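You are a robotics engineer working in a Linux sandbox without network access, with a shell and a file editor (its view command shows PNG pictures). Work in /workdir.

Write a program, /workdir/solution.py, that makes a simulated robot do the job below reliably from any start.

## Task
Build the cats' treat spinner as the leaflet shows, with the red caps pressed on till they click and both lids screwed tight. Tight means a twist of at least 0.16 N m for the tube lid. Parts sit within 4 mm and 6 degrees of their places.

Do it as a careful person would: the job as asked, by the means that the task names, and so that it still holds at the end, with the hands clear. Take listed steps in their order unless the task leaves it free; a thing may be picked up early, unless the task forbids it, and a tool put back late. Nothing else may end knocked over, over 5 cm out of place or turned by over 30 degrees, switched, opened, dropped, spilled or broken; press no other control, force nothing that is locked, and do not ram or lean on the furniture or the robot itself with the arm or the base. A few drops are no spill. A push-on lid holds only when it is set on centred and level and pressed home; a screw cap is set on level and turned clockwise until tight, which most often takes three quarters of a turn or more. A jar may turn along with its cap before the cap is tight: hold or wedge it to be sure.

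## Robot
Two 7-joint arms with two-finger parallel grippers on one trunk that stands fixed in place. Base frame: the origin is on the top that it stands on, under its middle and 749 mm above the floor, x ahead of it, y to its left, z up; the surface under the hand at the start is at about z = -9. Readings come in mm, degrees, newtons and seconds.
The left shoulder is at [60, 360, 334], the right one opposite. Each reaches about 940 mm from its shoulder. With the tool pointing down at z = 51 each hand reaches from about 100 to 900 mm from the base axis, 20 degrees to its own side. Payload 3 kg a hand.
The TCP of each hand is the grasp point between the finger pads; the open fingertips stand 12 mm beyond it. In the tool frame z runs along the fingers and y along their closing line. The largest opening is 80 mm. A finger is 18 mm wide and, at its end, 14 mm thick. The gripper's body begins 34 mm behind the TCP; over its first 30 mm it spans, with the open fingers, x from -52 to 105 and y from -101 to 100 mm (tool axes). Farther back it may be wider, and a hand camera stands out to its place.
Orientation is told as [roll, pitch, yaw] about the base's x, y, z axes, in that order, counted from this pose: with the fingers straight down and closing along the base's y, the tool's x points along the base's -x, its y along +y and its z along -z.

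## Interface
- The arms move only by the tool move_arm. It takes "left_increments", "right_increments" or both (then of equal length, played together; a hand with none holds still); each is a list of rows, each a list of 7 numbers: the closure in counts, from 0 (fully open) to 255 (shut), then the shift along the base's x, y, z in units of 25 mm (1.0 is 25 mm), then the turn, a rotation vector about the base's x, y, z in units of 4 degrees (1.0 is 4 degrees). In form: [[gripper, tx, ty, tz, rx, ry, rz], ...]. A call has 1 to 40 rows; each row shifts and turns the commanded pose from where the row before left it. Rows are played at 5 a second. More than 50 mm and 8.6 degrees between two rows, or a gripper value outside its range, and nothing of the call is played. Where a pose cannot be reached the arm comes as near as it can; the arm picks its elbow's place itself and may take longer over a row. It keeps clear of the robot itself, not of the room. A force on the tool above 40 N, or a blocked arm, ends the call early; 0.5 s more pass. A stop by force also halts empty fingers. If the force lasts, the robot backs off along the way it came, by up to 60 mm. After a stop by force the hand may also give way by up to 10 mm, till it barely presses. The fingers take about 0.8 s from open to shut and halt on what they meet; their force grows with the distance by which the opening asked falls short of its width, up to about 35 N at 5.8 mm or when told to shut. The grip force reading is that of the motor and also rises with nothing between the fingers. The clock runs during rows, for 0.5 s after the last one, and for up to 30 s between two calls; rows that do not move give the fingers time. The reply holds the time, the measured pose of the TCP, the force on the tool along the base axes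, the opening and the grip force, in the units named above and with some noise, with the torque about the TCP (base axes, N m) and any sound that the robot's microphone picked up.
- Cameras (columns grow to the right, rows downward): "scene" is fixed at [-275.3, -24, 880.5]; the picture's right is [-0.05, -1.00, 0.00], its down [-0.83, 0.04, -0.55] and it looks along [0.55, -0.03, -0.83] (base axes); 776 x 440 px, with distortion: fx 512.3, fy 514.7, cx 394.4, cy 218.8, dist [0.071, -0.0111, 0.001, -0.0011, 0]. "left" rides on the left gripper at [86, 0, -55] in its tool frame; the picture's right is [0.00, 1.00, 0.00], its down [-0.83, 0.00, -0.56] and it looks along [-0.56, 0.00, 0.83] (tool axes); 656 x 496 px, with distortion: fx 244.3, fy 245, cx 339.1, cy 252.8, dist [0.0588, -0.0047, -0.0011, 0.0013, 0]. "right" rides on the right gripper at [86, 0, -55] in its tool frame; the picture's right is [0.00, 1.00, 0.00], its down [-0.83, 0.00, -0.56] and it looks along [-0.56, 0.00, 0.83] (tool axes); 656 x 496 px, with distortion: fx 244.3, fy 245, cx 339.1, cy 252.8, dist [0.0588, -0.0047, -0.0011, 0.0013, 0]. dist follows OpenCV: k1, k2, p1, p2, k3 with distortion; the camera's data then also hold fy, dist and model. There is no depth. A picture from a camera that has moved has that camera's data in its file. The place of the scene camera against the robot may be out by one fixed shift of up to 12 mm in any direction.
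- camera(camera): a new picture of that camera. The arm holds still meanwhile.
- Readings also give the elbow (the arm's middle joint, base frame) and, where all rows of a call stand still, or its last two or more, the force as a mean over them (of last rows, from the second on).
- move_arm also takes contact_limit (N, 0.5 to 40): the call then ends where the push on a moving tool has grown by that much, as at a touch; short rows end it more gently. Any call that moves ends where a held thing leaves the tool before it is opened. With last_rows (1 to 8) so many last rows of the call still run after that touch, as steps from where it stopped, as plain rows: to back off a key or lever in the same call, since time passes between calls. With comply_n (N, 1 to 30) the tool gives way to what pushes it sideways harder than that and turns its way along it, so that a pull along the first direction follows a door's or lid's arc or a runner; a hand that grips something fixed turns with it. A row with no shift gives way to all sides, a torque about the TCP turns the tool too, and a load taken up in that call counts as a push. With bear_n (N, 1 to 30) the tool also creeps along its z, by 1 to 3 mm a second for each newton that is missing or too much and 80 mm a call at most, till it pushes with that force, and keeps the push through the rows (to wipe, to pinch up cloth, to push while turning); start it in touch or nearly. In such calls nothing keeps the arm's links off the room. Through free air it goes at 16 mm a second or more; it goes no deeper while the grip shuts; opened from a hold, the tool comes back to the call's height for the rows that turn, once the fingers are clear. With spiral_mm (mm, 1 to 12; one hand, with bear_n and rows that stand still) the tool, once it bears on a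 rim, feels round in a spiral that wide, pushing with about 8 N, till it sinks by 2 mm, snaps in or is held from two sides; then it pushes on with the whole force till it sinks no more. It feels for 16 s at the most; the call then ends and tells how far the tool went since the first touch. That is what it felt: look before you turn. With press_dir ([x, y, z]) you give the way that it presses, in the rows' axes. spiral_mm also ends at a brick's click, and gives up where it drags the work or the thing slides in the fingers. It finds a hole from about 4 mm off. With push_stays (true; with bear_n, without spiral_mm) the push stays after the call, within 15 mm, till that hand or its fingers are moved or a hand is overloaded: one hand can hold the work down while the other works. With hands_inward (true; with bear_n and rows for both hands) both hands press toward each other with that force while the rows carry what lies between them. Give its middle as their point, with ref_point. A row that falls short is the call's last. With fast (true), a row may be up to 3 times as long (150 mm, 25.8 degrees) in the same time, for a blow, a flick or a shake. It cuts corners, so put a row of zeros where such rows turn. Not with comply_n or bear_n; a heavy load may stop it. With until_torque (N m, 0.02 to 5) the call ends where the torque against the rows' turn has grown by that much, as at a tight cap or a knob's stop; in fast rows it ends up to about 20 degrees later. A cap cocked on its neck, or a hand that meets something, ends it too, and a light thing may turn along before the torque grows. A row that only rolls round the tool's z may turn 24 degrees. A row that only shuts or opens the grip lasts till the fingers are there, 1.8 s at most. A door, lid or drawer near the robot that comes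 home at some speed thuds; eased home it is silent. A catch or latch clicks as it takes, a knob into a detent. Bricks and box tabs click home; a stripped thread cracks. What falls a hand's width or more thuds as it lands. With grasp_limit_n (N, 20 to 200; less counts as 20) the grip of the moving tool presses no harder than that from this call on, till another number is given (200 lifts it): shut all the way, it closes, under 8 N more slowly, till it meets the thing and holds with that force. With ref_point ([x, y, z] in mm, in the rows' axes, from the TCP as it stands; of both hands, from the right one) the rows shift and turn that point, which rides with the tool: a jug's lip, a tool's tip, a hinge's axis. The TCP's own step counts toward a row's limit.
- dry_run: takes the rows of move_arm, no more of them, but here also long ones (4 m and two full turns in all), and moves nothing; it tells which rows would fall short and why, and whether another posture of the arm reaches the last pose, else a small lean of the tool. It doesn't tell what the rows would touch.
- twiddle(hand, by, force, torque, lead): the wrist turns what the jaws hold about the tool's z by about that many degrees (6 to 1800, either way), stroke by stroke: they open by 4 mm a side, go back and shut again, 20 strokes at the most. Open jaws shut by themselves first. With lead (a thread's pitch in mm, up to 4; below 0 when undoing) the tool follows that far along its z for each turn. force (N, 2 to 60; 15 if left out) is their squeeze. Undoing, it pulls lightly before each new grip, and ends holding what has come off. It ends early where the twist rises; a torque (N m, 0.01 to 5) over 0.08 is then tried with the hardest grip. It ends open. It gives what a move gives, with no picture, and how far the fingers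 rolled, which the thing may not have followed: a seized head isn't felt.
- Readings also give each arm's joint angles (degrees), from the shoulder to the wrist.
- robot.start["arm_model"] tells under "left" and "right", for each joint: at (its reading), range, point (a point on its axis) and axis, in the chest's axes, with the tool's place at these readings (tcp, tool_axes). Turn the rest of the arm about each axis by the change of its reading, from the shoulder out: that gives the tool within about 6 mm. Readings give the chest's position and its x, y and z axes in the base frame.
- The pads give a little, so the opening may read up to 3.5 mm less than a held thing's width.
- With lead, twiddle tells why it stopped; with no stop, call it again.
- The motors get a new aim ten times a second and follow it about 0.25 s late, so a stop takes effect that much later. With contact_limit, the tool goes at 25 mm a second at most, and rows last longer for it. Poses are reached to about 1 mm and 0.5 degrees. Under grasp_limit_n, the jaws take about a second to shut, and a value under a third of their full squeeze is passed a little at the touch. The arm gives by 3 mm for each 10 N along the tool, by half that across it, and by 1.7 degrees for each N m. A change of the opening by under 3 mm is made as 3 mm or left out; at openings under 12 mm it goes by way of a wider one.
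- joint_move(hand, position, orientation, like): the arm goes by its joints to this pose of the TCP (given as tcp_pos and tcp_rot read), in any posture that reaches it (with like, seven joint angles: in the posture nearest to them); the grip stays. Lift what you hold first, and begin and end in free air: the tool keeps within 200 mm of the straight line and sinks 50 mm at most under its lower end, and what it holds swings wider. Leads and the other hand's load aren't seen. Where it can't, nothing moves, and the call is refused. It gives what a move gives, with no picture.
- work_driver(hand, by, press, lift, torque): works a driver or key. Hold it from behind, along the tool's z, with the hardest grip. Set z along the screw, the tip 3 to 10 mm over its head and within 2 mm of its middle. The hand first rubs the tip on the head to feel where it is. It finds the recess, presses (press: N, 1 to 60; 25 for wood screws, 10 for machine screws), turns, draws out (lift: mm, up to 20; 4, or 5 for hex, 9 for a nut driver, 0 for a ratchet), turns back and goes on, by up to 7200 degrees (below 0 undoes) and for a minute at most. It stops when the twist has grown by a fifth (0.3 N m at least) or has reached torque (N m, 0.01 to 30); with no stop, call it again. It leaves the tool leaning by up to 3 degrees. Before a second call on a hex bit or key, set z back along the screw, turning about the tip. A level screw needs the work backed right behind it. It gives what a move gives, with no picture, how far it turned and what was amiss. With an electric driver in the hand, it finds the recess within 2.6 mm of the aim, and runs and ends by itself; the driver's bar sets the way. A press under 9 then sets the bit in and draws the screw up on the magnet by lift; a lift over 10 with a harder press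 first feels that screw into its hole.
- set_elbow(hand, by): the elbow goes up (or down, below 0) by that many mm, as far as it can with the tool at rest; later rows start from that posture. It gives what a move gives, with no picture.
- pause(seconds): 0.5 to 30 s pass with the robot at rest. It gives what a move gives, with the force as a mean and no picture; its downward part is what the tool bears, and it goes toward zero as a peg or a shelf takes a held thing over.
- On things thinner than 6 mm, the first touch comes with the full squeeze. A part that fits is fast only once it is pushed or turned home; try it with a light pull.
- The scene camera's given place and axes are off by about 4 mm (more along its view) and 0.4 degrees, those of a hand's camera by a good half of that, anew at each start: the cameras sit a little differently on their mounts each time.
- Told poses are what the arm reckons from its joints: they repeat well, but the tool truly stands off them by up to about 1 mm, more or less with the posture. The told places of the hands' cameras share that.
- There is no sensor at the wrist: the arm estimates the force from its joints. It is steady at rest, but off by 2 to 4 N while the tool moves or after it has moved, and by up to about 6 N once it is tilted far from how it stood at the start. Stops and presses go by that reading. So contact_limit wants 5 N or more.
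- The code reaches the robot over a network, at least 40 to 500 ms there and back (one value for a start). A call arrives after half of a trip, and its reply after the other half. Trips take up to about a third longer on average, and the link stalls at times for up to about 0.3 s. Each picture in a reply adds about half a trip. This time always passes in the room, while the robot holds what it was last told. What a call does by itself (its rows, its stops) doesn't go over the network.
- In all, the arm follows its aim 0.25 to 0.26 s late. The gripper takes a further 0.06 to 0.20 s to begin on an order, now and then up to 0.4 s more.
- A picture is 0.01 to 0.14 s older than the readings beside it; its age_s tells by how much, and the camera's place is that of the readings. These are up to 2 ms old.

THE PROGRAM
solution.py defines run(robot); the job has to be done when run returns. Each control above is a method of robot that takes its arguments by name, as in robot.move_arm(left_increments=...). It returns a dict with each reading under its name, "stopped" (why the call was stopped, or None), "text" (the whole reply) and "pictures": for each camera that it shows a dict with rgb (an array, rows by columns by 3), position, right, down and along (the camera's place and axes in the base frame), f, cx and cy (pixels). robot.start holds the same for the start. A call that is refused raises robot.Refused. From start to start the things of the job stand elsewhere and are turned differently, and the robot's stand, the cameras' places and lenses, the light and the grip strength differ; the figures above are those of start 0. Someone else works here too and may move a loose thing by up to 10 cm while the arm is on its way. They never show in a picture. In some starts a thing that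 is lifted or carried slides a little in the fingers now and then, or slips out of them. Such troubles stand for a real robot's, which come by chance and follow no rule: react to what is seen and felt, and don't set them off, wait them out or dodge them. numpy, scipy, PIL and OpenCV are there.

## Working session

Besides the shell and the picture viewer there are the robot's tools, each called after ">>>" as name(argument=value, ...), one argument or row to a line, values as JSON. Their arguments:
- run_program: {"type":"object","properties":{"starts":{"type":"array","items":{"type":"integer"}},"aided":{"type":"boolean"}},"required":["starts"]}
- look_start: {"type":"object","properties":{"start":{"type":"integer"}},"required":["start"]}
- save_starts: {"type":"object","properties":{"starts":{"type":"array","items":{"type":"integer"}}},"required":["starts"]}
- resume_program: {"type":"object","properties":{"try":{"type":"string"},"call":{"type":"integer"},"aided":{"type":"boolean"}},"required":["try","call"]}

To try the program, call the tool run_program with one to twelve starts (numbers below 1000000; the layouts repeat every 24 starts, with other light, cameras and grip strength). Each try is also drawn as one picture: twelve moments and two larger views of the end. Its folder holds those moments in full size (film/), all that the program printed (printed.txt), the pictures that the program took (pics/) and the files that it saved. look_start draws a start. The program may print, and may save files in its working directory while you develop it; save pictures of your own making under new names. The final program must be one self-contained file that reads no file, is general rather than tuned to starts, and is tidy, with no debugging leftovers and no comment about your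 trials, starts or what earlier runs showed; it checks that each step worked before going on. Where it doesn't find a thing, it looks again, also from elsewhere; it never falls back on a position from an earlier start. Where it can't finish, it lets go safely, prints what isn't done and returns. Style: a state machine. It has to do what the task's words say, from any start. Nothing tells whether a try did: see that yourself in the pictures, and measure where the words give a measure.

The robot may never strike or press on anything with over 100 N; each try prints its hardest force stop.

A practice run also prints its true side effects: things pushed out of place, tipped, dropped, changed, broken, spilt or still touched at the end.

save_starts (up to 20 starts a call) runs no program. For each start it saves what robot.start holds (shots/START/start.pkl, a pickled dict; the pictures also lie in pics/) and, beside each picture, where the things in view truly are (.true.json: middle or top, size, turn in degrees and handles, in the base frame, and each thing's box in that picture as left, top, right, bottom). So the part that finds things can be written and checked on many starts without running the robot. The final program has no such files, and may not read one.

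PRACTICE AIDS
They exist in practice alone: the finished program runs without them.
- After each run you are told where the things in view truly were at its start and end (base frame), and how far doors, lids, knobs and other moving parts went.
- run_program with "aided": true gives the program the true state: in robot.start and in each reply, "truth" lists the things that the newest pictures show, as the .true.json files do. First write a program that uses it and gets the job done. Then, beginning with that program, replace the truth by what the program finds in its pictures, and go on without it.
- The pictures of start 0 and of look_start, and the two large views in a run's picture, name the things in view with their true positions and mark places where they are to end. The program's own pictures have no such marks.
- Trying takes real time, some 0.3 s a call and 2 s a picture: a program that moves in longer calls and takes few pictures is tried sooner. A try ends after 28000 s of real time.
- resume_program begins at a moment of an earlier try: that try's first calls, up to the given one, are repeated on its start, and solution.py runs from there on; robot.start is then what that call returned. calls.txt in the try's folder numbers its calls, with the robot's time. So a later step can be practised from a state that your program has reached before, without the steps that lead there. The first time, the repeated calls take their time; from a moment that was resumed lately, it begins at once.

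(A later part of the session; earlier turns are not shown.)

```bash
cd /workdir && cat src/30*.py src/40*.py
```

```text
# ---------------------------------------------------------------- the robot's shape and reach

# Link length, offset and twist of the seven joints (modified Denavit-Hartenberg).
LINKS = [(0, 333, 0), (0, 0, -90), (0, 316, 90), (82.5, 0, 90),
         (-82.5, 384, -90), (0, 0, 90), (88, 0, 90)]
LINK_POSES = [turn(twist * X) @ shift((length, 0, offset)) for length, offset, twist in LINKS]
FLANGE_TO_TOOL = shift(207 * Z) @ turn(135 * Z)
TOOL_DOWN = turn(180 * Y)
JOINT_SLACK = 3
SIDES = ("left", "right")
OTHER = dict(zip(SIDES, SIDES[::-1]))

# Balls that fill the links: link (from 0), x, y, z, radius.
ARM_BALLS = np.array([
    (0, 0, -75, 0, 60), (0, 0, -20, 0, 64), (0, 0, -20, -70, 62), (0, 0, 0, -125, 62),
    (0, 0, 0, -180, 62), (1, 0, 0, 25, 62), (1, 0, 0, 75, 60), (1, 0, -65, 25, 62),
    (1, 0, -125, 0, 60), (1, 0, -175, 0, 60), (2, 0, 0, -95, 60), (2, 30, 10, -45, 58),
    (2, 82, 20, 0, 56), (2, 82, 60, 0, 54), (3, 0, 0, 20, 56), (3, 0, 0, 60, 54),
    (3, -45, 35, 20, 56), (3, -82, 70, 0, 58), (3, -82, 115, 0, 58), (4, 0, 0, -215, 58),
    (4, 0, 40, -170, 48), (4, 0, 75, -125, 36), (4, 0, 88, -85, 34), (4, 0, 88, -45, 40),
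    (4, 0, 80, 0, 52), (4, 0, 35, 0, 52), (5, 0, 0, 5, 52), (5, 45, 10, 0, 50),
    (5, 88, 38, 0, 48), (5, 88, -10, 0, 48), (6, 0, 0, 45, 46), (6, 0, 0, 75, 46),
    (6, 35, 35, 82, 28), (6, 55, 55, 84, 24)], float)
BALL_LINK = ARM_BALLS[:, 0].astype(int)

# Balls that fill the gripper's body, the plug on its back and the camera, in the tool frame.
HAND_BALLS = np.array(
    [(0, y, -52, 20) for y in np.linspace(-86, 86, 11)]
    + [(0, y, -80, 26) for y in np.linspace(-79, 79, 7)]
    + [(-41, y, z, 13) for y in (-12, 12) for z in (-51, -70)]
    + [(93, 0, -65, 22), (72, 0, -85, 11), (52, 0, -100, 11)], float)


def foot(side, margin=0):
    y = 360 if side == "left" else -360
    return [cylinder((55, y, 70), 160 + 2 * margin, 140 + 2 * margin),
            box((-15, y, 65), np.add((165, 185, 130), margin))]


MAST = [cylinder((0, 0, 20), 114, 60), cylinder((0, 0, 62), 84, 40), box((-28, 0, 90), (190, 58, 26)),
        cylinder((-85, 0, 95), 76, 40), cylinder((-92, 0, 590), 42, 1000, (0, -10, 0))]
ROBOT_BODY = MAST + foot("left") + foot("right")

# The robot itself keeps its two arms about this far apart.
ARMS_APART = 36


def finger_balls(opening):
    one = [(x, y, z, 3) for x in (-6, 6) for y in (3, 11.5) for z in (9, -3)]
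    one += [(0, 12, -13, 10), (0, 16, -26, 12)]
    return np.array([(x, side * (opening / 2 + y), z, r) for side in (-1, 1) for x, y, z, r in one])


def hand_in_view(opening):
    """The parts of the hand that its own camera sees, in the tool frame."""
    one = [(7.3, 2, (17.5, 14.6, 15)), (15, -10, (21, 14, 9)), (19.5, -25, (21, 15, 22))]
    return ([box((0, side * (opening / 2 + y), z), size) for side in (-1, 1) for y, z, size in one]
            + [box((0, y, -65), (40, 44, 60)) for y in range(-84, 85, 42)])


def spin(radians):
    """A stack of turns about z."""
    pose = np.tile(np.eye(4), np.shape(radians) + (1, 1))
    pose[..., 0, 0] = pose[..., 1, 1] = np.cos(radians)
    pose[..., 1, 0] = np.sin(radians)
    pose[..., 0, 1] = -pose[..., 1, 0]
    return pose


class Arm:
    """Kinematics of one arm. A posture is seven joint angles as the readings give them."""

    ZERO = np.array([0, 0, 0, 0, 0, 180, 45])

    def __init__(self, side, start):
        model = start["arm_model"][side]
        self.side = side
        mirror = -1 if side == "left" else 1
        self.sense = np.array([mirror, 1, mirror, -1, mirror, -1, mirror])
        self.low, self.high = np.array(model["range"]).T
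        self.base = shift(np.add(start["chest position"], model["point"][0]) - LINKS[0][1] * Z)

    def frames(self, postures):
        joints = spin(np.radians(np.atleast_2d(postures) * self.sense + self.ZERO))
        frame, frames = self.base, []
        for index, link in enumerate(LINK_POSES):
            frame = frame @ link @ joints[:, index]
            frames.append(frame)
        return np.stack(frames + [frame @ FLANGE_TO_TOOL], 1)

    def tool(self, posture):
        return self.frames(posture)[0, 7]

    def slack(self, postures):
        """How far each joint is from the nearer end of its range."""
        return np.minimum(postures - self.low, self.high - postures)

    def postures_for(self, tool):
        """The postures that reach a pose, with the last joint as the free parameter."""
        q7 = np.radians(np.tile(np.arange(-160, 161), 2))
        wrist = tool @ inv(FLANGE_TO_TOOL) @ spin(-q7) @ inv(LINK_POSES[6])
        shoulder = apply(inv(wrist), place_of(self.base @ LINK_POSES[0])[None])[:, 0]
        upper, fore = complex(-82.5, -316), complex(-82.5, 384)
        cosine = (abs(upper) ** 2 + abs(fore) ** 2 - np.sum(shoulder ** 2, 1)) / (2 * abs(upper * fore))
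        q4 = np.arccos(np.clip(cosine, -1, 1)) + np.angle(upper) - np.angle(fore)
        span = upper * np.exp(-1j * q4) - fore
        sine = shoulder[:, 2] / span.real
        q5 = np.arcsin(np.clip(sine, -1, 1))
        q5[len(q5) // 2:] = np.pi - q5[len(q5) // 2:]
        q6 = np.arctan2(span.imag, span.real * np.cos(q5)) - np.arctan2(shoulder[:, 1], shoulder[:, 0])
        rest = wrist @ inv(LINK_POSES[3] @ spin(q4) @ LINK_POSES[4] @ spin(q5) @ LINK_POSES[5] @ spin(q6))
        q1 = np.arctan2(rest[:, 1, 2], rest[:, 0, 2])
        q2 = np.arccos(np.clip(rest[:, 2, 2], -1, 1))
        q3 = np.arctan2(rest[:, 2, 1], -rest[:, 2, 0])
        real = (np.abs(cosine) < 1) & (np.abs(sine) < 1)
        joints = np.degrees(np.stack([q1, q2, q3, q4, q5, q6, q7], 1)[real])
        joints = np.vstack([joints, joints * [1, -1, 1, 1, 1, 1, 1] + [180, 0, 180, 0, 0, 0, 0]])
        postures = ((joints - self.ZERO) * self.sense - self.low) % 360 + self.low
        postures = postures[self.slack(postures).min(1) > JOINT_SLACK]
        travel = np.cumsum(np.abs(np.diff(postures, axis=0, prepend=postures[:1])).max(1))
        return postures[np.unique(travel // 9, return_index=True)[1]]

    def jacobian(self, frames):
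        """Tool motion per radian of each joint, with 300 mm counted as one radian."""
        axes = frames[:, :7, :3, 2] * self.sense[:, None]
        levers = place_of(frames[:, 7:]) - place_of(frames[:, :7])
        return np.swapaxes(np.concatenate([np.cross(axes, levers) / 300, axes], 2), 1, 2)

    def follow(self, postures, tool):
        """Where the postures go if the tool moves to a near pose, and which of them get there."""
        for _ in range(4):
            frames = self.frames(postures)
            error = np.hstack([(place_of(tool) - place_of(frames[:, 7])) / 300,
                               np.radians(turn_of(tool @ inv(frames[:, 7])))])
            jacobian = self.jacobian(frames)
            transposed = np.swapaxes(jacobian, 1, 2)
            step = transposed @ np.linalg.solve(jacobian @ transposed + 1e-3 * np.eye(6), error[..., None])
            postures = postures + np.degrees(step[..., 0])
        return postures, norm(error, axis=1) < 0.003

    def dexterity(self, postures):
        return np.linalg.svd(self.jacobian(self.frames(postures)), compute_uv=False)[:, -1]

    def balls(self, postures):
        """The middles of the balls of the links, and the tool's poses."""
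        frames = self.frames(postures)
        links = frames[:, BALL_LINK]
        return np.einsum("nbij,bj->nbi", links[..., :3, :3], ARM_BALLS[:, 1:4]) + place_of(links), frames[:, 7]


class Room:
    """What one arm has to keep clear of, and its ways through that."""

    WAY_GAP = 25

    def __init__(self, arm, solids, other_balls, opening, load=None):
        self.arm, self.other_balls = arm, other_balls
        self.solids = solids + MAST + foot(arm.side) + foot(OTHER[arm.side], ARMS_APART - 8)
        self.tip_balls = finger_balls(opening)
        if load is not None:
            self.tip_balls = np.vstack([self.tip_balls, load])

    def tip_gap(self, tools):
        balls = self.tip_balls
        return (distance_to(self.solids, apply(tools, balls[:, :3])) - balls[:, 3]).min(-1)

    def hand_gap(self, tools):
        return (distance_to(self.solids, apply(tools, HAND_BALLS[:, :3])) - HAND_BALLS[:, 3]).min(-1)

    def arm_gap(self, postures):
        """The least gap between the links and the room, the other arm or the arm's own trunk."""
        def between(a, a_radii, b, b_radii):
            square = np.sum(a * a, -1)[..., None] + np.sum(b * b, -1)[..., None, :]
            square = square - 2 * a @ np.swapaxes(b, -1, -2)
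            return (np.sqrt(np.abs(square)) - a_radii[:, None] - b_radii).min((-1, -2))

        links, tools = self.arm.balls(postures)
        radii, moving, trunk, wrist = ARM_BALLS[:, 4], BALL_LINK > 1, BALL_LINK <= 1, BALL_LINK >= 4
        on_tool = np.vstack([HAND_BALLS, self.tip_balls])
        whole = np.concatenate([links, apply(tools, on_tool[:, :3])], 1)
        whole_radii = np.concatenate([radii, on_tool[:, 3]])
        end = np.concatenate([wrist, np.ones(len(on_tool), bool)])
        return np.min([(distance_to(self.solids, links[:, moving]) - radii[moving]).min(1),
                       between(whole, whole_radii, self.other_balls, radii) - ARMS_APART,
                       between(whole[:, end], whole_radii[end], links[:, trunk], radii[trunk])], 0)

    def gap(self, postures):
        tools = self.arm.frames(postures)[:, 7]
        return np.min([self.tip_gap(tools), self.hand_gap(tools), self.arm_gap(postures)], 0)

    def postures_along(self, tools):
        """Postures for the first of these poses that can go straight on through the rest.

        Gives them with their costs, the cheapest first.
        """
        nothing = np.zeros((0, 7)), np.zeros(0)
        tools = np.array([step for a, b in zip(tools, tools[1:]) for step in steps_between(a, b)]
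                         + [tools[-1]])
        tip, hand = self.tip_gap(tools).min(), self.hand_gap(tools).min()
        if tip < 0.5 or hand < 1.5:
            return nothing
        postures = self.arm.postures_for(tools[-1])
        cost = np.zeros(len(postures))
        for tool in tools[::-1]:
            if not len(postures):
                return nothing
            postures, reached = self.arm.follow(postures, tool)
            slack, gap = self.arm.slack(postures), self.arm_gap(postures)
            dexterity = self.arm.dexterity(postures)
            cost = np.maximum(cost, 4 * np.exp(-slack / 9).sum(1) + 5 * np.exp(-np.maximum(gap, 0) / 18)
                              + 5 * np.exp(-dexterity / 0.09) + 0.6 * (postures[:, 2] / 100) ** 2)
            keep = reached & (slack.min(1) > JOINT_SLACK) & (gap > 8) & (dexterity > 0.05)
            postures, cost = postures[keep], cost[keep]
        order = np.argsort(cost)
        return postures[order], cost[order] + 2 * np.exp(-hand / 10)

    def way(self, start, goal, random):
        """Postures that lead from start to goal with clear straight legs between them, or None."""
        ends = np.array([start, goal])
        end_gaps = self.gap(ends)

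        def clear(a, b):
            postures = np.linspace(a, b, int(np.abs(b - a).max() / 1.5) + 2)
            from_ends = np.abs(postures[:, None] - ends).max(2)
            wanted = np.minimum(self.WAY_GAP, (end_gaps - 3 + 0.4 * from_ends).min(1))
            return bool(np.all(self.gap(postures) > wanted))

        nodes, tested = ends, {}
        for spread in (0, 8, 15, 25, 25, 40, 40, 60, 90):
            if spread:
                more = start + random.uniform(-0.2, 1.2, (90, 1)).clip(0, 1) * (goal - start)
                more = np.clip(more + random.normal(0, spread, more.shape),
                               self.arm.low + 8, self.arm.high - 8)
                nodes = np.vstack([nodes, more[self.gap(more) > self.WAY_GAP + 15][:35]])
            tips = place_of(self.arm.frames(nodes)[:, 7])
            length = norm(nodes[:, None] - nodes, axis=2) + norm(tips[:, None] - tips, axis=2) / 4 + 20
            for _ in range(80):
                for (a, b), is_clear in tested.items():
                    if not is_clear:
                        length[a, b] = length[b, a] = np.inf
                total, before = dijkstra(length, indices=1, return_predecessors=True)
                if np.isinf(total[0]):
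                    break
                chain = [0]
                while chain[-1] != 1:
                    leg = (chain[-1], before[chain[-1]])
                    if leg not in tested:
                        tested[leg] = clear(*nodes[list(leg)])
                    if not tested[leg]:
                        break
                    chain.append(leg[1])
                else:
                    return nodes[chain]
        return None


# ---------------------------------------------------------------- pictures

# Brightness and two colour differences, weighted so that shadows count for little.
CONTRAST = np.array([[0.2, 0.2, 0.2], [1, -1, 0], [0, 1, -1]], np.float32)

# The range of hue and the least saturation.
COLOURS = {"pale wood": (27.5, 42, 0.33), "orange": (12, 27.5, 0.4), "red": (-20, 12, 0.42),
           "teal": (155, 192, 0.3), "warm": (-20, 70, 0.05), "cool": (130, 250, 0.06)}


def sample(image, pixels):
    """The image's values at an (n, m, 2) array of pixel positions."""
    return cv2.remap(image, pixels.astype(np.float32), None, cv2.INTER_LINEAR)


class View:
    """A picture with its camera. The camera's frame has x to the right, y down and z ahead."""

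    def __init__(self, picture):
        self.rgb = np.asarray(picture["rgb"], np.float32)
        self.pose = shift(picture["position"])
        left, _, right = np.linalg.svd(np.transpose([picture[axis] for axis in ("right", "down", "along")]))
        self.pose[:3, :3] = left @ right
        self.focal = np.array([picture["f"], picture.get("fy", picture["f"])])
        self.centre = np.array([picture["cx"], picture["cy"]])
        self.distortion = np.array(picture.get("dist", np.zeros(5)), float)
        self.usable = np.zeros(self.rgb.shape[:2], np.uint8)
        self.usable[3:-3, 3:-3] = 1
        self.masks = {}

    def project(self, points):
        local = (points - place_of(self.pose)) @ self.pose[:3, :3]
        depth = np.maximum(local[..., 2], 0.4 * np.hypot(local[..., 0], local[..., 1]) + 1e-6)
        x, y = local[..., 0] / depth, local[..., 1] / depth
        k1, k2, p1, p2, k3 = self.distortion
        r2 = x * x + y * y
        gain = 1 + r2 * (k1 + r2 * (k2 + r2 * k3))
        return np.stack([x * gain + 2 * p1 * x * y + p2 * (r2 + 2 * x * x),
                         y * gain + 2 * p2 * x * y + p1 * (r2 + 2 * y * y)], -1) * self.focal + self.centre

    def shows(self, points):
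        return sample(self.usable, self.project(points)[None])[0] > 0

    def blank_out(self, solids):
        """Marks what these solids cover as not usable."""
        for solid in solids:
            hull = cv2.convexHull(np.rint(self.project(corners(solid))).astype(np.int32))
            cv2.fillConvexPoly(self.usable, hull, 0)
            cv2.polylines(self.usable, [hull], True, 0, 3)

    def balance(self, table_points):
        """Takes the colour cast out, so that the table top comes out grey."""
        colours = sample(self.rgb, self.project(table_points)[None])[0][self.shows(table_points)] + 1
        greyish = colours[(colours.min(1) > 0.72 * colours.max(1)) & (colours.max(1) < 250)]
        if len(greyish) > 30:
            self.rgb = self.rgb / np.median(greyish / greyish.mean(1, keepdims=True), 0)

    def mask(self, colour):
        """Where the picture has that colour; white is told by the brightness."""
        if colour not in self.masks:
            smooth = cv2.GaussianBlur(self.rgb, (0, 0), 1.5 if colour in ("warm", "cool") else 0.6)
            hue, saturation, value = cv2.split(cv2.cvtColor(smooth, cv2.COLOR_RGB2HSV))
            if colour == "white":
                self.masks[colour] = np.log(smooth[..., 0] + 20) - 5 - saturation * (value > 60)
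            else:
                low, high, least = COLOURS[colour]
                self.masks[colour] = np.float32(((hue - low) % 360 < high - low) & (saturation > least))
        return self.masks[colour]

    def edges_seen(self, outline, pose, others=()):
        """The points and directions, in the base frame, of those edges that this view shows."""
        edges, eye = outline.edges, place_of(inv(pose) @ self.pose)
        rays = eye - edges.points
        rays /= norm(rays, axis=1, keepdims=True)
        a, b = np.sum(rays * edges.face_a, 1), np.sum(rays * edges.face_b, 1)
        index = np.flatnonzero((a * b <= 0) | (~edges.smooth & (np.minimum(a, b) > 0.15)))
        index = index[~hidden_by(outline.solids, edges.points[index], eye)]
        points, along = apply(pose, edges.points[index]), edges.along[index] @ pose[:3, :3].T
        if not len(points):
            return points, along
        keep = self.shows(points) & ~hidden_by(others, points, place_of(self.pose))
        return points[keep], along[keep]

    def normals(self, points, along):
        tangents = self.project(points + 0.1 * along) - self.project(points)
        return tangents[:, ::-1] * (1, -1) / (norm(tangents, axis=1, keepdims=True) + 1e-9)

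    def edge_strength(self, pixels, normals, offsets):
        """The contrast across each edge point, at these offsets along its normal."""
        def colours(further):
            across = pixels[:, None] + normals[:, None] * (offsets + further)[:, None]
            beside = normals[:, None, ::-1] * (1, -1)
            return np.mean([sample(self.rgb, across + side * beside) for side in (-1, 0, 1)], 0)

        before, after = colours(-0.9), colours(0.9)
        brightness = cv2.blur((before + after).max(2) / 2, (25, 1), borderType=cv2.BORDER_REPLICATE)
        return norm((after - before) @ CONTRAST.T, axis=2), brightness + 30


# ---------------------------------------------------------------- fitting shapes to edges

# agreement is the share of the edge points that lie on an edge in the pictures.
Fit = namedtuple("Fit", "pose agreement count")


def nudge(frame, step):
    """The motion by a shift and a turn (six numbers) along and about the axes of a frame."""
    return frame @ shift(step[:3]) @ turn(step[3:]) @ inv(frame)


def edge_slopes(view, points, normals, frame):
    """By how many pixels each edge point moves along its normal for each kind of nudge."""
    pixels = view.project(points)
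    return np.transpose([np.sum((view.project(apply(nudge(frame, 0.05 * step), points)) - pixels) * normals, 1)
                         for step in np.eye(6)]) / 0.05


def fit_edges(views, outline, pose, frame, leeway, others=(), reaches=(4, 3, 2, 1.5, 1.5)):
    """Moves a shape onto the edges nearest to it, by about leeway (six numbers, in a frame) at most."""
    leeway, total, agreement, count = np.array(leeway, float), np.zeros(6), 0, 0
    for reach in reaches:
        slopes, misses, weights = [], [], []
        for view in views:
            points, along = view.edges_seen(outline, nudge(frame, total * leeway) @ pose, others)
            if len(points) < 5:
                continue
            normals, offsets = view.normals(points, along), np.arange(-2 * reach, 2 * reach + 0.1, 0.5)
            strength, brightness = view.edge_strength(view.project(points), normals, offsets)
            is_peak = (strength[:, 1:-1] >= strength[:, :-2]) & (strength[:, 1:-1] > strength[:, 2:])
            merit = np.tanh(strength / brightness / 0.25) * np.exp(-0.5 * (offsets / reach) ** 2)
            rows, best = np.arange(len(points)), np.argmax(merit[:, 1:-1] * is_peak, 1)
            before, peak, after = (strength[rows, best + n] for n in range(3))
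            between = (after - before) / np.maximum(2 * peak - before - after, 1e-6) / 4
            misses.append(offsets[best + 1] + between.clip(-0.5, 0.5))
            weights.append(is_peak[rows, best] * np.tanh(peak / brightness[rows, best] / 0.08) ** 2)
            slopes.append(edge_slopes(view, points, normals, frame) * leeway)
        if not slopes:
            return Fit(pose, 0, 0)
        slopes, misses, weights = map(np.concatenate, (slopes, misses, weights))
        step = np.zeros(6)
        for tolerance in reach * np.array([1, 0.6, 0.4, 0.4]):
            trust = weights / (1 + ((misses - slopes @ step) / tolerance) ** 2) ** 2
            step = np.linalg.solve(slopes.T * trust @ slopes + np.eye(6), slopes.T * trust @ misses - total)
        total += step
        agreement, count = np.mean((np.abs(misses - slopes @ step) < 1) & (weights > 0.12)), len(misses)
    return Fit(nudge(frame, total * leeway) @ pose, agreement, count)


def seek_edges(views, outline, pose, frame, leeway, others=()):
    """Like fit_edges, but first tries poses all over the leeway for the one that lies on most edges."""
    leeway = np.array(leeway, float)
    steps = np.random.default_rng(0).uniform(-1, 1, (6000, 6))
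    steps[::2] *= 0.4
    merit, count = np.zeros(len(steps)), 0
    for view in views:
        points, along = view.edges_seen(outline, pose, others)
        if len(points) < 5:
            continue
        normals, offsets = view.normals(points, along), np.arange(-45, 45.1, 0.5)
        strength, brightness = view.edge_strength(view.project(points), normals, offsets)
        strength = cv2.dilate(np.tanh(strength / brightness / 0.15), np.ones((1, 3)))
        strength = cv2.GaussianBlur(strength, (9, 1), 1.5)
        moves = (steps * leeway) @ edge_slopes(view, points, normals, frame).T
        columns = np.rint(2 * (moves - offsets[0])).astype(int).clip(0, len(offsets) - 1)
        merit += strength[np.arange(len(points)), columns].sum(1)
        count += len(points)
    best = np.argsort(0.01 * count * norm(steps, axis=1) - merit)[:3]
    fits = [fit_edges(views, outline, nudge(frame, step * leeway * (leeway >= 1)) @ pose, frame, leeway, others)
            for step in [np.zeros(6), *steps[best]]]
    return max(fits, key=lambda fit: fit.agreement + 0.02 * (fit is fits[0]))
```

```bash
cd /workdir && cat src/50*.py src/55*.py
```

```text
# ---------------------------------------------------------------- finding things on the table

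# How each thing lies on the table, from the spot under its middle.
LIES = {"board": np.eye(4), "leaflet": np.eye(4), "upright": shift(8 * Z) @ turn(90 * Y),
        "tube": shift(47.5 * Z), "cap": shift(8.5 * Z), "lid": shift(8 * Z)}


def grid(low, high, cell, height=0):
    x, y = np.meshgrid(*(np.arange(a, b + cell / 2, cell) for a, b in zip(low, high)), indexing="ij")
    return np.stack([x, y, np.full(x.shape, height)], -1)


def pattern(kind, lie):
    """Points that should show a thing's colour, and points that should not."""
    if kind == "leaflet":
        points = grid((-235, -160), (235, 175), 10).reshape(-1, 3)
        points = points[np.isin(points[:, 1], (-160, -130, -10, 130, 170))]
        inside = np.all(np.abs(points) < LEAFLET_SHEET.half, 1)
        return apply(LEAFLET_SHEET.pose, points[inside]), apply(LEAFLET_SHEET.pose, points[~inside])
    solids = placed(lie, SHAPES[kind].solids)
    extent = np.vstack([corners(solid) for solid in solids]).max(0)
    top = BOARD_TOP if kind == "board" else extent[2]
    points = np.vstack([grid(-extent[:2] - 10, extent[:2] + 10, 1.5, height).reshape(-1, 3)
                        for height in np.arange(round(top) - 1, 0, -40)])
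    distance = distance_to(solids, points)
    inside, outside = distance < 0, (distance > 3) & (distance < 10)
    if kind == "lid" and lie[2, 2] > 0:
        dotted = norm(points[:, None, :2] - LID_DOTS[:, :2], axis=2).min(1) < LID_DOT_RADIUS
        return points[inside & ~dotted], np.vstack([points[dotted], points[outside][::7]])
    return points[inside], points[outside]


class TopView:
    """Maps of an area from above, at any height, as the mean of what several views show there."""

    def __init__(self, views, table, low, high, cell):
        self.views, self.cell, self.spots, self.layers = views, cell, grid(low, high, cell, table), {}

    def layer(self, colour, height):
        if (colour, height) not in self.layers:
            total, count = 0, 0.05
            for view in self.views:
                pixels = view.project(self.spots + height * Z)
                usable = np.float32(sample(view.usable, pixels))
                total, count = total + usable * sample(view.mask(colour), pixels), count + usable
            self.layers[colour, height] = total / count
        return self.layers[colour, height]

    def match(self, colour, inside, outside, yaw):
        """For each spot, how much more of the colour the one set of points shows than the other."""
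        points = apply(turn(yaw * Z), np.vstack([inside, outside]))
        weights = np.repeat([1 / len(inside), -1 / len(outside)], [len(inside), len(outside)])
        cells, heights = np.rint(points[:, :2] / self.cell).astype(int), np.rint(points[:, 2])
        reach, score = np.abs(cells).max(0), 0
        for height in np.unique(heights):
            kernel = np.zeros(2 * reach + 1, np.float32)
            np.add.at(kernel, tuple((cells + reach)[heights == height].T), weights[heights == height])
            score += cv2.filter2D(self.layer(colour, height), -1, kernel, borderType=cv2.BORDER_CONSTANT)
        return score

    def candidates(self, kind, colour, lie, others, count):
        """The best matching poses of a thing in that lie and outside the others, with their scores."""
        inside, outside = pattern(kind, lie)
        yaws = {"leaflet": range(-150, -10, 4), "board": range(0, 180, 4), "lid": range(0, 120, 15),
                "upright": range(0, 360, 9)}.get(kind, range(0, 180, 15))
        best, best_yaw = np.zeros(self.spots.shape[:2]), np.zeros(self.spots.shape[:2])
        for yaw in yaws:
            score = self.match(colour, inside, outside, yaw)
            best_yaw[score > best] = yaw
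            best = np.maximum(best, score)
        likely = best > 0.25
        best[likely] *= distance_to(others, self.spots[likely] + 8 * Z) > 5
        for _ in range(count):
            cell = np.unravel_index(np.argmax(best), best.shape)
            if best[cell] <= 0.25:
                break
            yield best[cell], shift(self.spots[cell]) @ turn(best_yaw[cell] * Z) @ lie
            best[norm(self.spots - self.spots[cell], axis=2) < (40 if kind == "upright" else 26)] = 0

    def wall(self):
        """Bearing and distance of the line where the table gives way to the darker, bluish wall."""
        seen = np.any([sample(view.usable, view.project(self.spots)) for view in self.views], 0)
        seen &= self.layer("warm", 0) < 0.1

        def rise(colour, strips, width):
            total, count = (np.convolve(np.bincount(strips, weights, 400), np.ones(width))
                            for weights in (self.layer(colour, 0)[seen], None))
            mean, enough = total / (count + 1e-6), np.tanh(count / width / 60)
            return ((np.roll(mean, -width) - mean) * np.roll(enough, -width) * enough)[70:220]

        lines = []
        for bearing in range(-30, 75):
            strips = (self.spots[seen] @ turn(bearing * Z)[:3, 0] / 5).clip(0).astype(int)
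            score = rise("cool", strips, 10) - 2 * rise("white", strips, 2)
            lines.append((score.max(), bearing, 5 * (71 + score.argmax())))
        return max(lines)[1:] if max(lines)[0] > 0.25 else None


def right_way_round(view, kind, pose, others):
    """A pose, turned to where the view shows the tube's pins or the upright's slot."""
    if kind not in DETAILS:
        return pose
    turns = [angle * Z for angle in range(-88, 90, 8)] if kind == "tube" else [0 * X, 180 * X]
    leeway = (0.1, 0.1, 0.1, 0.01, 0.01, 8 if kind == "tube" else 0.01)
    fits = [fit_edges([view], DETAILS[kind], pose @ turn(by), pose, leeway, others, (3, 2, 1)) for by in turns]
    return max(fits, key=lambda fit: (fit.agreement - 0.3) * fit.count ** 0.3).pose


def settle(views, kind, pose, others):
    """Fits a thing that lies on the table near this pose, in each of the views that show it best."""
    outline, frame, fits = SHAPES[kind], shift(place_of(pose)), []
    leeway = (8, 8, 14, 0.01, 0.01, 4) if kind == "board" else (6, 6, 0.5, 0.01, 0.01, 9)
    shown = [len(view.edges_seen(outline, pose, others)[0]) / norm(place_of(view.pose) - place_of(pose))
             for view in views]
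    for index in np.argsort(shown)[-5 if kind == "board" else -3:]:
        if shown[index] >= 0.6 * max(shown):
            found = seek_edges([views[index]], outline, pose, frame, leeway, others).pose
            found = right_way_round(views[index], kind, found, others)
            fits.append(fit_edges([views[index]], outline, found, frame, np.divide(leeway, 3), others))
    typical = max(fits, key=lambda fit: sum(abs(fit.pose[:3, 0] @ other.pose[:3, 0])
                                            + fit.pose[:3, 2] @ other.pose[:3, 2] for other in fits))
    place = np.median([place_of(fit.pose) for fit in fits], 0)
    return Fit(shift(place - place_of(typical.pose)) @ typical.pose,
               np.median([fit.agreement for fit in fits]), typical.count)


# ---------------------------------------------------------------- what is known of the bench

# The places of the parts on the board, in the leaflet's order of work.
SEATS = {kind: [shift((index * MORTISE_PITCH, 0, height)) for index in indices]
         for kind, indices, height in (("upright", (-1, 0, 1), 74.5), ("tube", (-0.5, 0.5), 105.5),
                                       ("cap", (-1, 0, 1), 141.5), ("lid", (-0.5, 0.5), 153.5))}
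WHOLE_TABLE = np.array([(-250, -1000), (950, 700)])


def beyond(bearing, distance):
    """All the space behind an upright plane."""
    return Solid(turn(bearing * Z) @ shift((distance + 500) * X), np.array([500, 2000, 2000]), False)


class Thing:
    """pose is None while it is not known; seat is None while the thing is loose."""

    def __init__(self, kind, colour):
        self.kind, self.colour, self.pose, self.seat = kind, colour, None, None

    def solids(self):
        if self.kind == "leaflet":
            return placed(self.pose, [LEAFLET_SHEET, box((0, 165, 130), (420, 60, 260))])
        return placed(self.pose, SHAPES[self.kind].solids)


class Bench:
    def __init__(self):
        self.table, self.wall = 0, None
        self.board, self.leaflet = Thing("board", "pale wood"), Thing("leaflet", "warm")
        self.parts = [Thing(kind, colour) for kind, colour, count in (
            ("upright", "orange", 3), ("tube", "teal", 1), ("tube", "orange", 1),
            ("cap", "red", 3), ("lid", "white", 2)) for _ in range(count)]
        self.things = [self.board, self.leaflet] + self.parts

    def missing(self):
        return [thing for thing in self.things if thing.pose is None]

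    def loose(self):
        return [part for part in self.parts if part.pose is not None and part.seat is None]

    def fitted(self):
        return [part for part in self.parts if part.seat is not None]

    def open_seats(self, kind):
        taken = [part.seat for part in self.fitted() if part.kind == kind]
        return [seat for seat in range(len(SEATS[kind])) if seat not in taken]

    def solids(self, *without):
        return [solid for thing in self.things if thing.pose is not None and thing not in without
                for solid in thing.solids()]

    def bounds(self):
        """The space that the arms stay out of: all but a little, until the bench has been seen."""
        if self.wall is None or self.leaflet.pose is None:
            return [beyond(0, 700), beyond(28, 620), beyond(55, 530), box((1300, 0, 0), (1800, 3000, 560))]
        bearing, distance = self.wall
        places = np.array([place_of(thing.pose) for thing in self.things if thing.pose is not None])
        return [beyond(bearing, distance - 8)] + [
            beyond(side, max(780, 170 + (places @ turn(side * Z)[:3, 0]).max()))
            for side in (bearing - 90, bearing + 90)]

    def obstacles(self, *without, floor=0):
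        return self.bounds() + self.solids(*without) + [box((0, 0, self.table + floor - 200), (4000, 4000, 400))]

    def bare_table(self, eye):
        """Points of the empty table top round the spot under a camera."""
        reach = 1.2 * (eye[2] - self.table) + 100
        points = grid(eye[:2] - reach, eye[:2] + reach, reach / 30, self.table).reshape(-1, 3)
        points = points[(points[:, 0] > 100) & (np.abs(points[:, 1]) < 560)]
        return points[distance_to(self.bounds()[:3] + self.solids() + ROBOT_BODY, points) > 25]

    def find(self, views, things, area=WHOLE_TABLE):
        """Looks for these things in an area, and notes the poses of those that it finds."""
        top = None
        for thing in things:
            large = thing in (self.board, self.leaflet)
            if large or top is None or top.cell > 3:
                top = TopView(views, self.table, *area, 6 if large else 2.5)
            others, best = self.solids(thing, *(self.fitted() if large else ())) + ROBOT_BODY, 0.55
            for lie in [LIES[thing.kind]]:
                for score, pose in top.candidates(thing.kind, thing.colour, lie, others, 1 if large else 4):
                    if thing is self.leaflet:
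                        fit = Fit(pose, score, 0)
                    else:
                        fit = settle(views, thing.kind, pose, others)
                    if fit.agreement > best:
                        best = fit.agreement
                        self.put(thing, fit.pose)

    def put(self, thing, pose):
        """Notes a thing's pose; what is fitted to the board goes with it."""
        if thing is self.board:
            self.table = place_of(pose)[2]
            for part in self.fitted():
                part.pose = pose @ part.on_board
        thing.pose = pose

    def fit(self, part, seat, pose):
        part.seat, part.pose, part.on_board = seat, pose, inv(self.board.pose) @ pose

    def track_board(self, view, spot):
        """Brings the pose of the board and all that is on it up to date, most exactly at that spot."""
        built = [self.board] + self.fitted()
        outline = joined([(inv(self.board.pose) @ thing.pose, SHAPES[thing.kind]) for thing in built])
        fit = seek_edges([view], outline, self.board.pose, shift(spot), (3, 3, 2, 0.3, 0.3, 1.5),
                         self.solids(*built) + ROBOT_BODY)
        if fit.count >= 60 and fit.agreement >= 0.45:
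            self.put(self.board, nudge(shift(spot), [0, 0, 0, *np.degrees(np.cross(fit.pose[:3, 2], Z))]) @ fit.pose)
        return fit.count < 60 or fit.agreement >= 0.45

    def track_loose(self, view, wanted):
        """Brings the loose parts that a view shows well up to date, and above all the wanted one."""
        for part in self.loose():
            outline, others, place = SHAPES[part.kind], self.solids(part) + ROBOT_BODY, place_of(part.pose)
            points = np.vstack([corners(solid) for solid in part.solids()])
            if part is not wanted and (norm(place - place_of(view.pose)) > 350 or not view.shows(points).all()
                                       or hidden_by(others, points, place_of(view.pose)).any()):
                continue
            fit = seek_edges([view], outline, part.pose, shift(place), (3, 3, 0.3, 0.01, 0.01, 4), others)
            if fit.agreement < (0.5 if part is wanted else 0.35):
                part.pose = None
                self.find([view], [part], (place[:2] - 180, place[:2] + 180))
            elif part is wanted:
                part.pose = right_way_round(view, part.kind, fit.pose, others)
```

```bash
cd /workdir && cat src/60*.py src/65*.py src/70*.py
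```

```text
# ---------------------------------------------------------------- moving

PARKED = dict.fromkeys(SIDES, np.array([45., -55, 0, 100, 0, 135, 0]))


class Setback(Exception):
    """A step did not work; the state machine decides how to go on."""


class OutOfReach(Setback):
    """The robot cannot or will not go where it was sent."""


def tool_at(position, yaw=0, pitch=0):
    return shift(position) @ turn(yaw * Z) @ turn(pitch * Y) @ TOOL_DOWN


class Hands:
    """The robot's controls in terms of poses, with the latest readings."""

    def __init__(self, robot):
        self.robot, self.reading = robot, robot.start
        self.arms = {side: Arm(side, robot.start) for side in SIDES}
        self.closure = dict.fromkeys(SIDES, 0)

    def tool(self, side):
        pose = shift(self.reading[side + "_tcp_pos"])
        pose[:3, :3] = Rotation.from_euler("xyz", self.reading[side + "_tcp_rot"], degrees=True).as_matrix()
        return pose @ TOOL_DOWN

    def posture(self, side):
        return np.array(self.reading[side + "_joint angles"])

    def opening(self, side):
        return self.reading[side + "_opening"]

    def heard(self, sound):
        return sound in self.reading.get("heard", "")

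    def fell_short(self):
        return "out of reach" in self.reading["text"]

    def call(self, control, **arguments):
        """Runs a control and tells whether it ran to its end."""
        try:
            self.reading = getattr(self.robot, control)(**arguments)
        except self.robot.Refused as refusal:
            raise OutOfReach(f"{control} was refused: {refusal}") from None
        return not self.reading["stopped"]

    def rows(self, side, tools, step):
        rows, last = [], self.tool(side)
        for tool in tools:
            offset, rotation = place_of(tool) - place_of(last), turn_of(tool @ inv(last))
            count = min(int(max(norm(offset) / step, norm(rotation) / 7)) + 1, 36 // len(tools))
            rows += [[self.closure[side], *(offset / count / 25).tolist(),
                      *(rotation / count / 4).tolist()]] * count
            last = tool
        return rows

    def move(self, side, *tools, step=30, rest=0, **options):
        """Goes straight through these poses, then stands still for some rows."""
        rows = self.rows(side, tools, step) + [[self.closure[side], 0, 0, 0, 0, 0, 0]] * rest
        return self.call("move_arm", **{side + "_increments": rows}, **options)

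    def move_by(self, side, offset, **options):
        return self.move(side, shift(offset) @ self.tool(side), **options)

    def grip(self, side, opening):
        closure = int(round(255 * (1 - opening / 80)))
        if closure != self.closure[side]:
            self.closure[side] = closure
            self.move(side, rest=1)

    def swing(self, side, posture):
        """Goes by the joints, in legs short enough for the tool to stay near a straight line."""
        arm, start = self.arms[side], self.posture(side)
        tips = place_of(arm.frames(np.linspace(start, posture, 15))[:, 7])
        if (norm(tips - np.linspace(tips[0], tips[-1], 15), axis=1).max() > 120
                or tips[:, 2].min() < min(tips[0, 2], tips[-1, 2]) - 25):
            return self.swing(side, (start + posture) / 2) and self.swing(side, posture)
        tool = arm.tool(posture)
        angles = Rotation.from_matrix((tool @ TOOL_DOWN)[:3, :3]).as_euler("xyz", degrees=True)
        return self.call("joint_move", hand=side, position=place_of(tool).tolist(),
                         orientation=angles.tolist(), like=posture.tolist())


class Eyes:
    """The hands' cameras. Where each truly sits is worked out from how it sees its own fingers."""

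    def __init__(self, hands, bench):
        self.hands, self.bench, self.corrections = hands, bench, {}

    def shoot(self, side):
        """A picture taken at rest, with the tool's pose and opening."""
        self.hands.call("pause", seconds=0.6)
        picture = self.hands.robot.camera(camera=side)["pictures"][side]
        return picture, self.hands.tool(side), self.hands.opening(side)

    def calibrate(self, side, shots):
        views = [View(picture) for picture, _, _ in shots]
        for view, (_, tool, _) in zip(views, shots):
            view.pose = inv(tool) @ view.pose
        mount = views[0].pose
        fit = seek_edges(views, FINGERS, np.eye(4), mount, (7, 7, 11, 0.05, 0.05, 0.2))
        if fit.agreement < 0.4:
            raise Setback(f"the {side} camera does not make out its fingers")
        self.corrections[side] = inv(mount) @ inv(fit.pose) @ mount

    def view(self, side, picture, tool, opening):
        view = View(picture)
        view.pose = view.pose @ self.corrections[side]
        view.blank_out(placed(tool, hand_in_view(opening)))
        view.balance(self.bench.bare_table(place_of(view.pose)))
        return view

    def look(self, side):
        return self.view(side, *self.shoot(side))


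# ---------------------------------------------------------------- choosing what to move how

# tool is the tool's pose in the part's frame.
Grasp = namedtuple("Grasp", "cost tool width")

# A way to take a part; lift leads from the grasp to where the arm is free to travel.
Pick = namedtuple("Pick", "cost side tool width opening lift")

# A move of a part to a seat, or with seat None to a better spot on the table.
# goal is the part's pose in the frame of its seat, or in the base frame.
Move = namedtuple("Move", "cost part pick seat goal")

# Heights of a part above its seat: where it first may touch, and where it is clear of everything.
ENTRY = {"upright": 20, "tube": 31, "cap": 9, "lid": 8}
CLEAR = {"upright": 95, "tube": 115, "cap": 50, "lid": 40}
TRAVEL_HEIGHT = 80
LIFT = 115
HOVER = 40
STROKE = 54

SYMMETRIES = {kind: [turn(angle * Z) for angle in range(0, 360, 30 if kind == "lid" else 180)]
              for kind in SEATS}

# Tilts from which a part that is let go on the table settles into its proper lie.
SETTLING_TILTS = {"upright": [20 * Y, 58 * X], "tube": [], "cap": [15 * Y, 30 * Y, 20 * X, 45 * X],
                  "lid": [25 * Y, 25 * X, 45 * Y, 45 * X]}


def top_grasps(height, width, yaws=(0,)):
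    return [Grasp(abs(pitch) / 12 + abs(yaw) / 10, tool_at((0, 0, height + abs(pitch) / 15), yaw, pitch), width)
            for yaw in yaws for pitch in (0, 15, -15, 30, -25)]


# The grasps with which a part can be fitted. The slanted ones stand an upright up without letting go.
GRASPS = {"upright": [Grasp(cost, tool_at((-7.5, 0, z), 0, -slant), 40)
                      for slant, z, cost in ((45, 37.5, 0), (45, 52, 0.6), (55, 42, 0.4), (65, 52, 1.2))],
          "tube": top_grasps(29, 44, (0, 20, -20)), "cap": top_grasps(6, 46.5), "lid": top_grasps(6.5, 49.5)}

# Where else the fingers can close on a part: cost, height in the part, yaw of the grasp, width.
PINCHES = {"upright": [(abs(z) / 50, z, 0, 40) for z in (0, -45, 45)] + [(0.5, z, 90, 16) for z in (-25, 20)],
           "tube": [(cost, z, yaw, 44) for cost, z in ((0, 29), (0.5, 34), (0.6, -22)) for yaw in range(0, 180, 15)],
           "cap": [(0, 0, 0, 46.5), (0, 0, 90, 22.5)], "lid": [(0, 0, 0, 49.5)]}


def bottom_of(kind, pose):
    return min(corners(solid)[:, 2].min() for solid in placed(pose, SHAPES[kind].solids))


def any_grasps(kind, pose):
    """Grasps from above for a part in any pose, with the fingertips short of what it lies on."""
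    for (cost, z, yaw, width), symmetry in itertools.product(PINCHES[kind], SYMMETRIES[kind]):
        tips = finger_balls(width + 7)
        for pitch in range(-180, 180, 15):
            tool = pose @ symmetry @ tool_at((0, 0, z), yaw, pitch)
            slant = angle_between(tool[:3, 2], -Z)
            if slant > 62:
                continue
            rise = max(0, bottom_of(kind, pose) + 2.5 - (apply(tool, tips[:, :3])[:, 2] - tips[:, 3]).min())
            tool = inv(pose) @ shift(rise * Z) @ tool
            tool = tool @ shift(apply(inv(tool), z * Z[None])[0, 1] * Y)
            palm_gap = (distance_to(SHAPES[kind].solids, apply(tool, HAND_BALLS[:, :3])) - HAND_BALLS[:, 3]).min()
            on_pins = kind == "tube" and distance_to(placed(tool, hand_in_view(width)),
                                                     DETAILS[kind].edges.points).min() < 4.5
            if rise < 10.5 and palm_gap > 2 and not on_pins:
                yield Grasp(cost + (slant / 25) ** 2, tool, width)


def screwing_poses(lid, board):
    """The two poses of the tool round a lid that have the fingers midway between the caps."""
    return [tool_at(place_of(lid) + 5 * Z, yaw_of(board) + yaw) for yaw in (0, 180)]


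def load_balls(kind, pose):
    """Balls that fill the extent of a part in that pose."""
    extent = np.vstack([corners(solid) for solid in SHAPES[kind].solids]).max(0) - 4
    points = np.array(list(itertools.product(*(np.linspace(-half, half, int(half / 11) + 2) for half in extent))))
    return np.column_stack([apply(pose, points), np.full(len(points), 9)])


def way_down(tool, lift):
    return [shift(lift) @ tool, shift(HOVER * Z) @ tool, tool]


def way_in(kind, goal, grasp, board):
    """The poses that the tool goes through to fit a part."""
    tools = [shift(CLEAR[kind] * Z) @ goal @ grasp, goal @ grasp]
    if kind == "lid":
        middle = nearest_in_turn(screwing_poses(goal, board), tools[1])
        tools += [middle @ turn(side * STROKE / 2 * Z) for side in (-1, 1)] + tools[1:]
    return tools


class Planner:
    """Finds the least awkward next move. failures lists the poses at which a hand has had trouble."""

    EASY = 7

    def __init__(self, bench, arms, failures=()):
        self.bench, self.arms, self.failures, self.known = bench, arms, failures, {}

    def room(self, side, solids, opening):
        other = OTHER[side]
        return Room(self.arms[side], solids, self.arms[other].balls(PARKED[other])[0][0], opening)

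    def reach_cost(self, side, solids, opening, tools):
        """How awkward it is to go through these poses; infinite if it cannot be done."""
        failed = sum(weight for weight, hand, aim in self.failures if hand == side and near(tools[-1], aim, 25, 12))
        return min(self.room(side, solids, opening).postures_along(tools)[1], default=np.inf) + failed

    def pick(self, part, pose, side, grasp):
        """How to take a part with this grasp, or None."""
        tool, things, solids = pose @ grasp.tool, self.bench.solids(part), self.bench.obstacles(part)
        openings = [(cost, grasp.width + spare) for spare, gap, cost in ((16, 2, 0), (7, 0.5, 0.8), (4, 0.5, 2))
                    if self.room(side, things, grasp.width + spare).tip_gap(tool) > gap]
        if not openings or self.room(side, solids, grasp.width).hand_gap(tool) < 1.5:
            return None
        cost, opening = openings[0]
        inward = (np.array([450, 0, 0]) - place_of(tool)) * (1, 1, 0)
        best = Pick(np.inf, side, grasp.tool, grasp.width, opening, None)
        for aside in (0 * X, 60 * inward / norm(inward), 130 * inward / norm(inward)):
            lift = LIFT * Z + aside
            swept = load_balls(part.kind, pose)[:, None, :3] + np.linspace(HOVER * Z, lift, 5)
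            if best.cost > 5 and distance_to(things, swept).min() > 5:
                best = min(best, best._replace(lift=lift, cost=norm(aside) / 100 + self.reach_cost(
                    side, solids, opening, way_down(tool, lift))), key=first)
        return best._replace(cost=best.cost + cost + grasp.cost) if best.cost < np.inf else None

    def best_fit(self, kind, seat, side, grasp, filled=()):
        """The cost and the part's turn for fitting it, if the seats in filled were taken before."""
        key = (kind, seat, side, grasp.tool.tobytes(), frozenset(filled))
            board = self.bench.board.pose
            seats = [board @ pose for pose in SEATS[kind]]
            solids = self.bench.obstacles() + [solid for other in filled
                                               for solid in placed(seats[other], SHAPES[kind].solids)]
            self.known[key] = min(((self.reach_cost(side, solids, grasp.width + 12,
                                                    way_in(kind, seats[seat] @ goal, grasp.tool, board)), goal)
                                   for goal in (np.eye(4), turn(180 * Z))), key=first)

    def next_seats(self, kind):
        """The seats that may be filled next, with the cost that each choice adds for the rest."""
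        seats = self.bench.open_seats(kind)
        if kind != "upright":
            return dict.fromkeys(seats, 0)

        def cost_after(order):
            return sum(min(50, *(grasp.cost + self.best_fit(kind, seat, side, grasp, order[:index])[0]
                                 for side in SIDES for grasp in GRASPS[kind]))
                       for index, seat in enumerate(order) if index)

        return {seat: min(cost_after(order) for order in itertools.permutations(seats) if order[0] == seat)
                for seat in seats}

    def fitting_move(self, part, pose):
        """The best move of a part from that pose to a seat."""
        seats, best = self.next_seats(part.kind), Move(np.inf, part, None, None, None)
        for grasp, side in itertools.product(GRASPS[part.kind], SIDES):
            if grasp.cost >= best.cost:
                continue
            cost, goal, seat = min((self.best_fit(part.kind, seat, side, grasp) + (seat,) for seat in seats),
                                   key=lambda fit: fit[0] + seats[fit[2]])
            cost += seats[seat] - min(seats.values())
            for symmetry in SYMMETRIES[part.kind]:
                if cost + grasp.cost + 0.3 < best.cost:
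                    pick = self.pick(part, pose, side, grasp._replace(tool=symmetry @ grasp.tool))
                    if pick and cost + pick.cost < best.cost:
                        best = Move(cost + pick.cost, part, pick, seat, goal @ inv(symmetry))
        return best

    def free_spots(self, part):
        """Spots on the table that both arms reach and that have much room round them."""
        spots = grid((220, -380), (560, 300), 20, self.bench.table).reshape(-1, 3)
        room = np.minimum(distance_to(self.bench.solids(part), spots + 8 * Z),
                          distance_to(self.bench.bounds() + self.bench.leaflet.solids() + ROBOT_BODY, spots) - 70)
        merit = np.where(room > 55, room.clip(0, 130) - norm(spots[:, :2] - (370, 0), axis=1) / 8, -np.inf)
        for _ in range(5):
            if merit.max() > -np.inf:
                spot = spots[merit.argmax()]
                merit[norm(spots - spot, axis=1) < 90] = -np.inf
                yield spot

    def resting_poses(self, part, tilts):
        """Poses in which a part may be let go on the table, each with the pose in which it then lies."""
        kind, table = part.kind, self.bench.table
        faces = (0, 180) if kind == "upright" else (0,)
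        for spot, yaw, face in itertools.product(self.free_spots(part), range(0, 360, 45), faces):
            frame, lie = shift(spot) @ turn(yaw * Z), LIES[kind] @ turn(face * Z)
            if distance_to(self.bench.solids(part), load_balls(kind, frame @ lie)[:, :3]).min() > 30:
                for pose in (frame @ turn(tilt) @ lie for tilt in tilts):
                    yield shift((table - bottom_of(kind, pose)) * Z) @ pose, frame @ lie

    def laying_move(self, part, picks):
        """The best move that lays a part down, with one of these picks, where it can be taken for fitting."""
        solids, best = self.bench.obstacles(part), Move(np.inf, part, None, None, None)
        for tilts in [[0 * X]] + [[tilt, -tilt] for tilt in SETTLING_TILTS[part.kind]]:
            for goal, settled in self.resting_poses(part, tilts) if picks and best.cost > 11 else ():
                cost, pick = min(((pick.cost + self.reach_cost(pick.side, solids, pick.width + 12,
                                                               way_down(goal @ pick.tool, LIFT * Z)), pick)
                                  for pick in picks), key=first)
                if 3.5 + 0.6 * cost < best.cost:
                    cost += min(self.fitting_move(part, settled).cost, 50)
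                    best = min(best, Move(3 + 0.6 * cost, part, pick, None, goal), key=first)
        return best

    def any_picks(self, part):
        picks = [self.pick(part, part.pose, side, grasp) for grasp in any_grasps(part.kind, part.pose) for side in SIDES]
        return sorted(filter(None, picks), key=first)

    def best_move(self, kind):
        parts = [part for part in self.bench.loose() if part.kind == kind]
        best = min((self.fitting_move(part, part.pose) for part in parts), key=first)
        for part in parts:
            if best.cost > self.EASY:
                best = min(best, self.laying_move(part, self.any_picks(part)[:6]), key=first)
        return best if best.cost < np.inf else None
```

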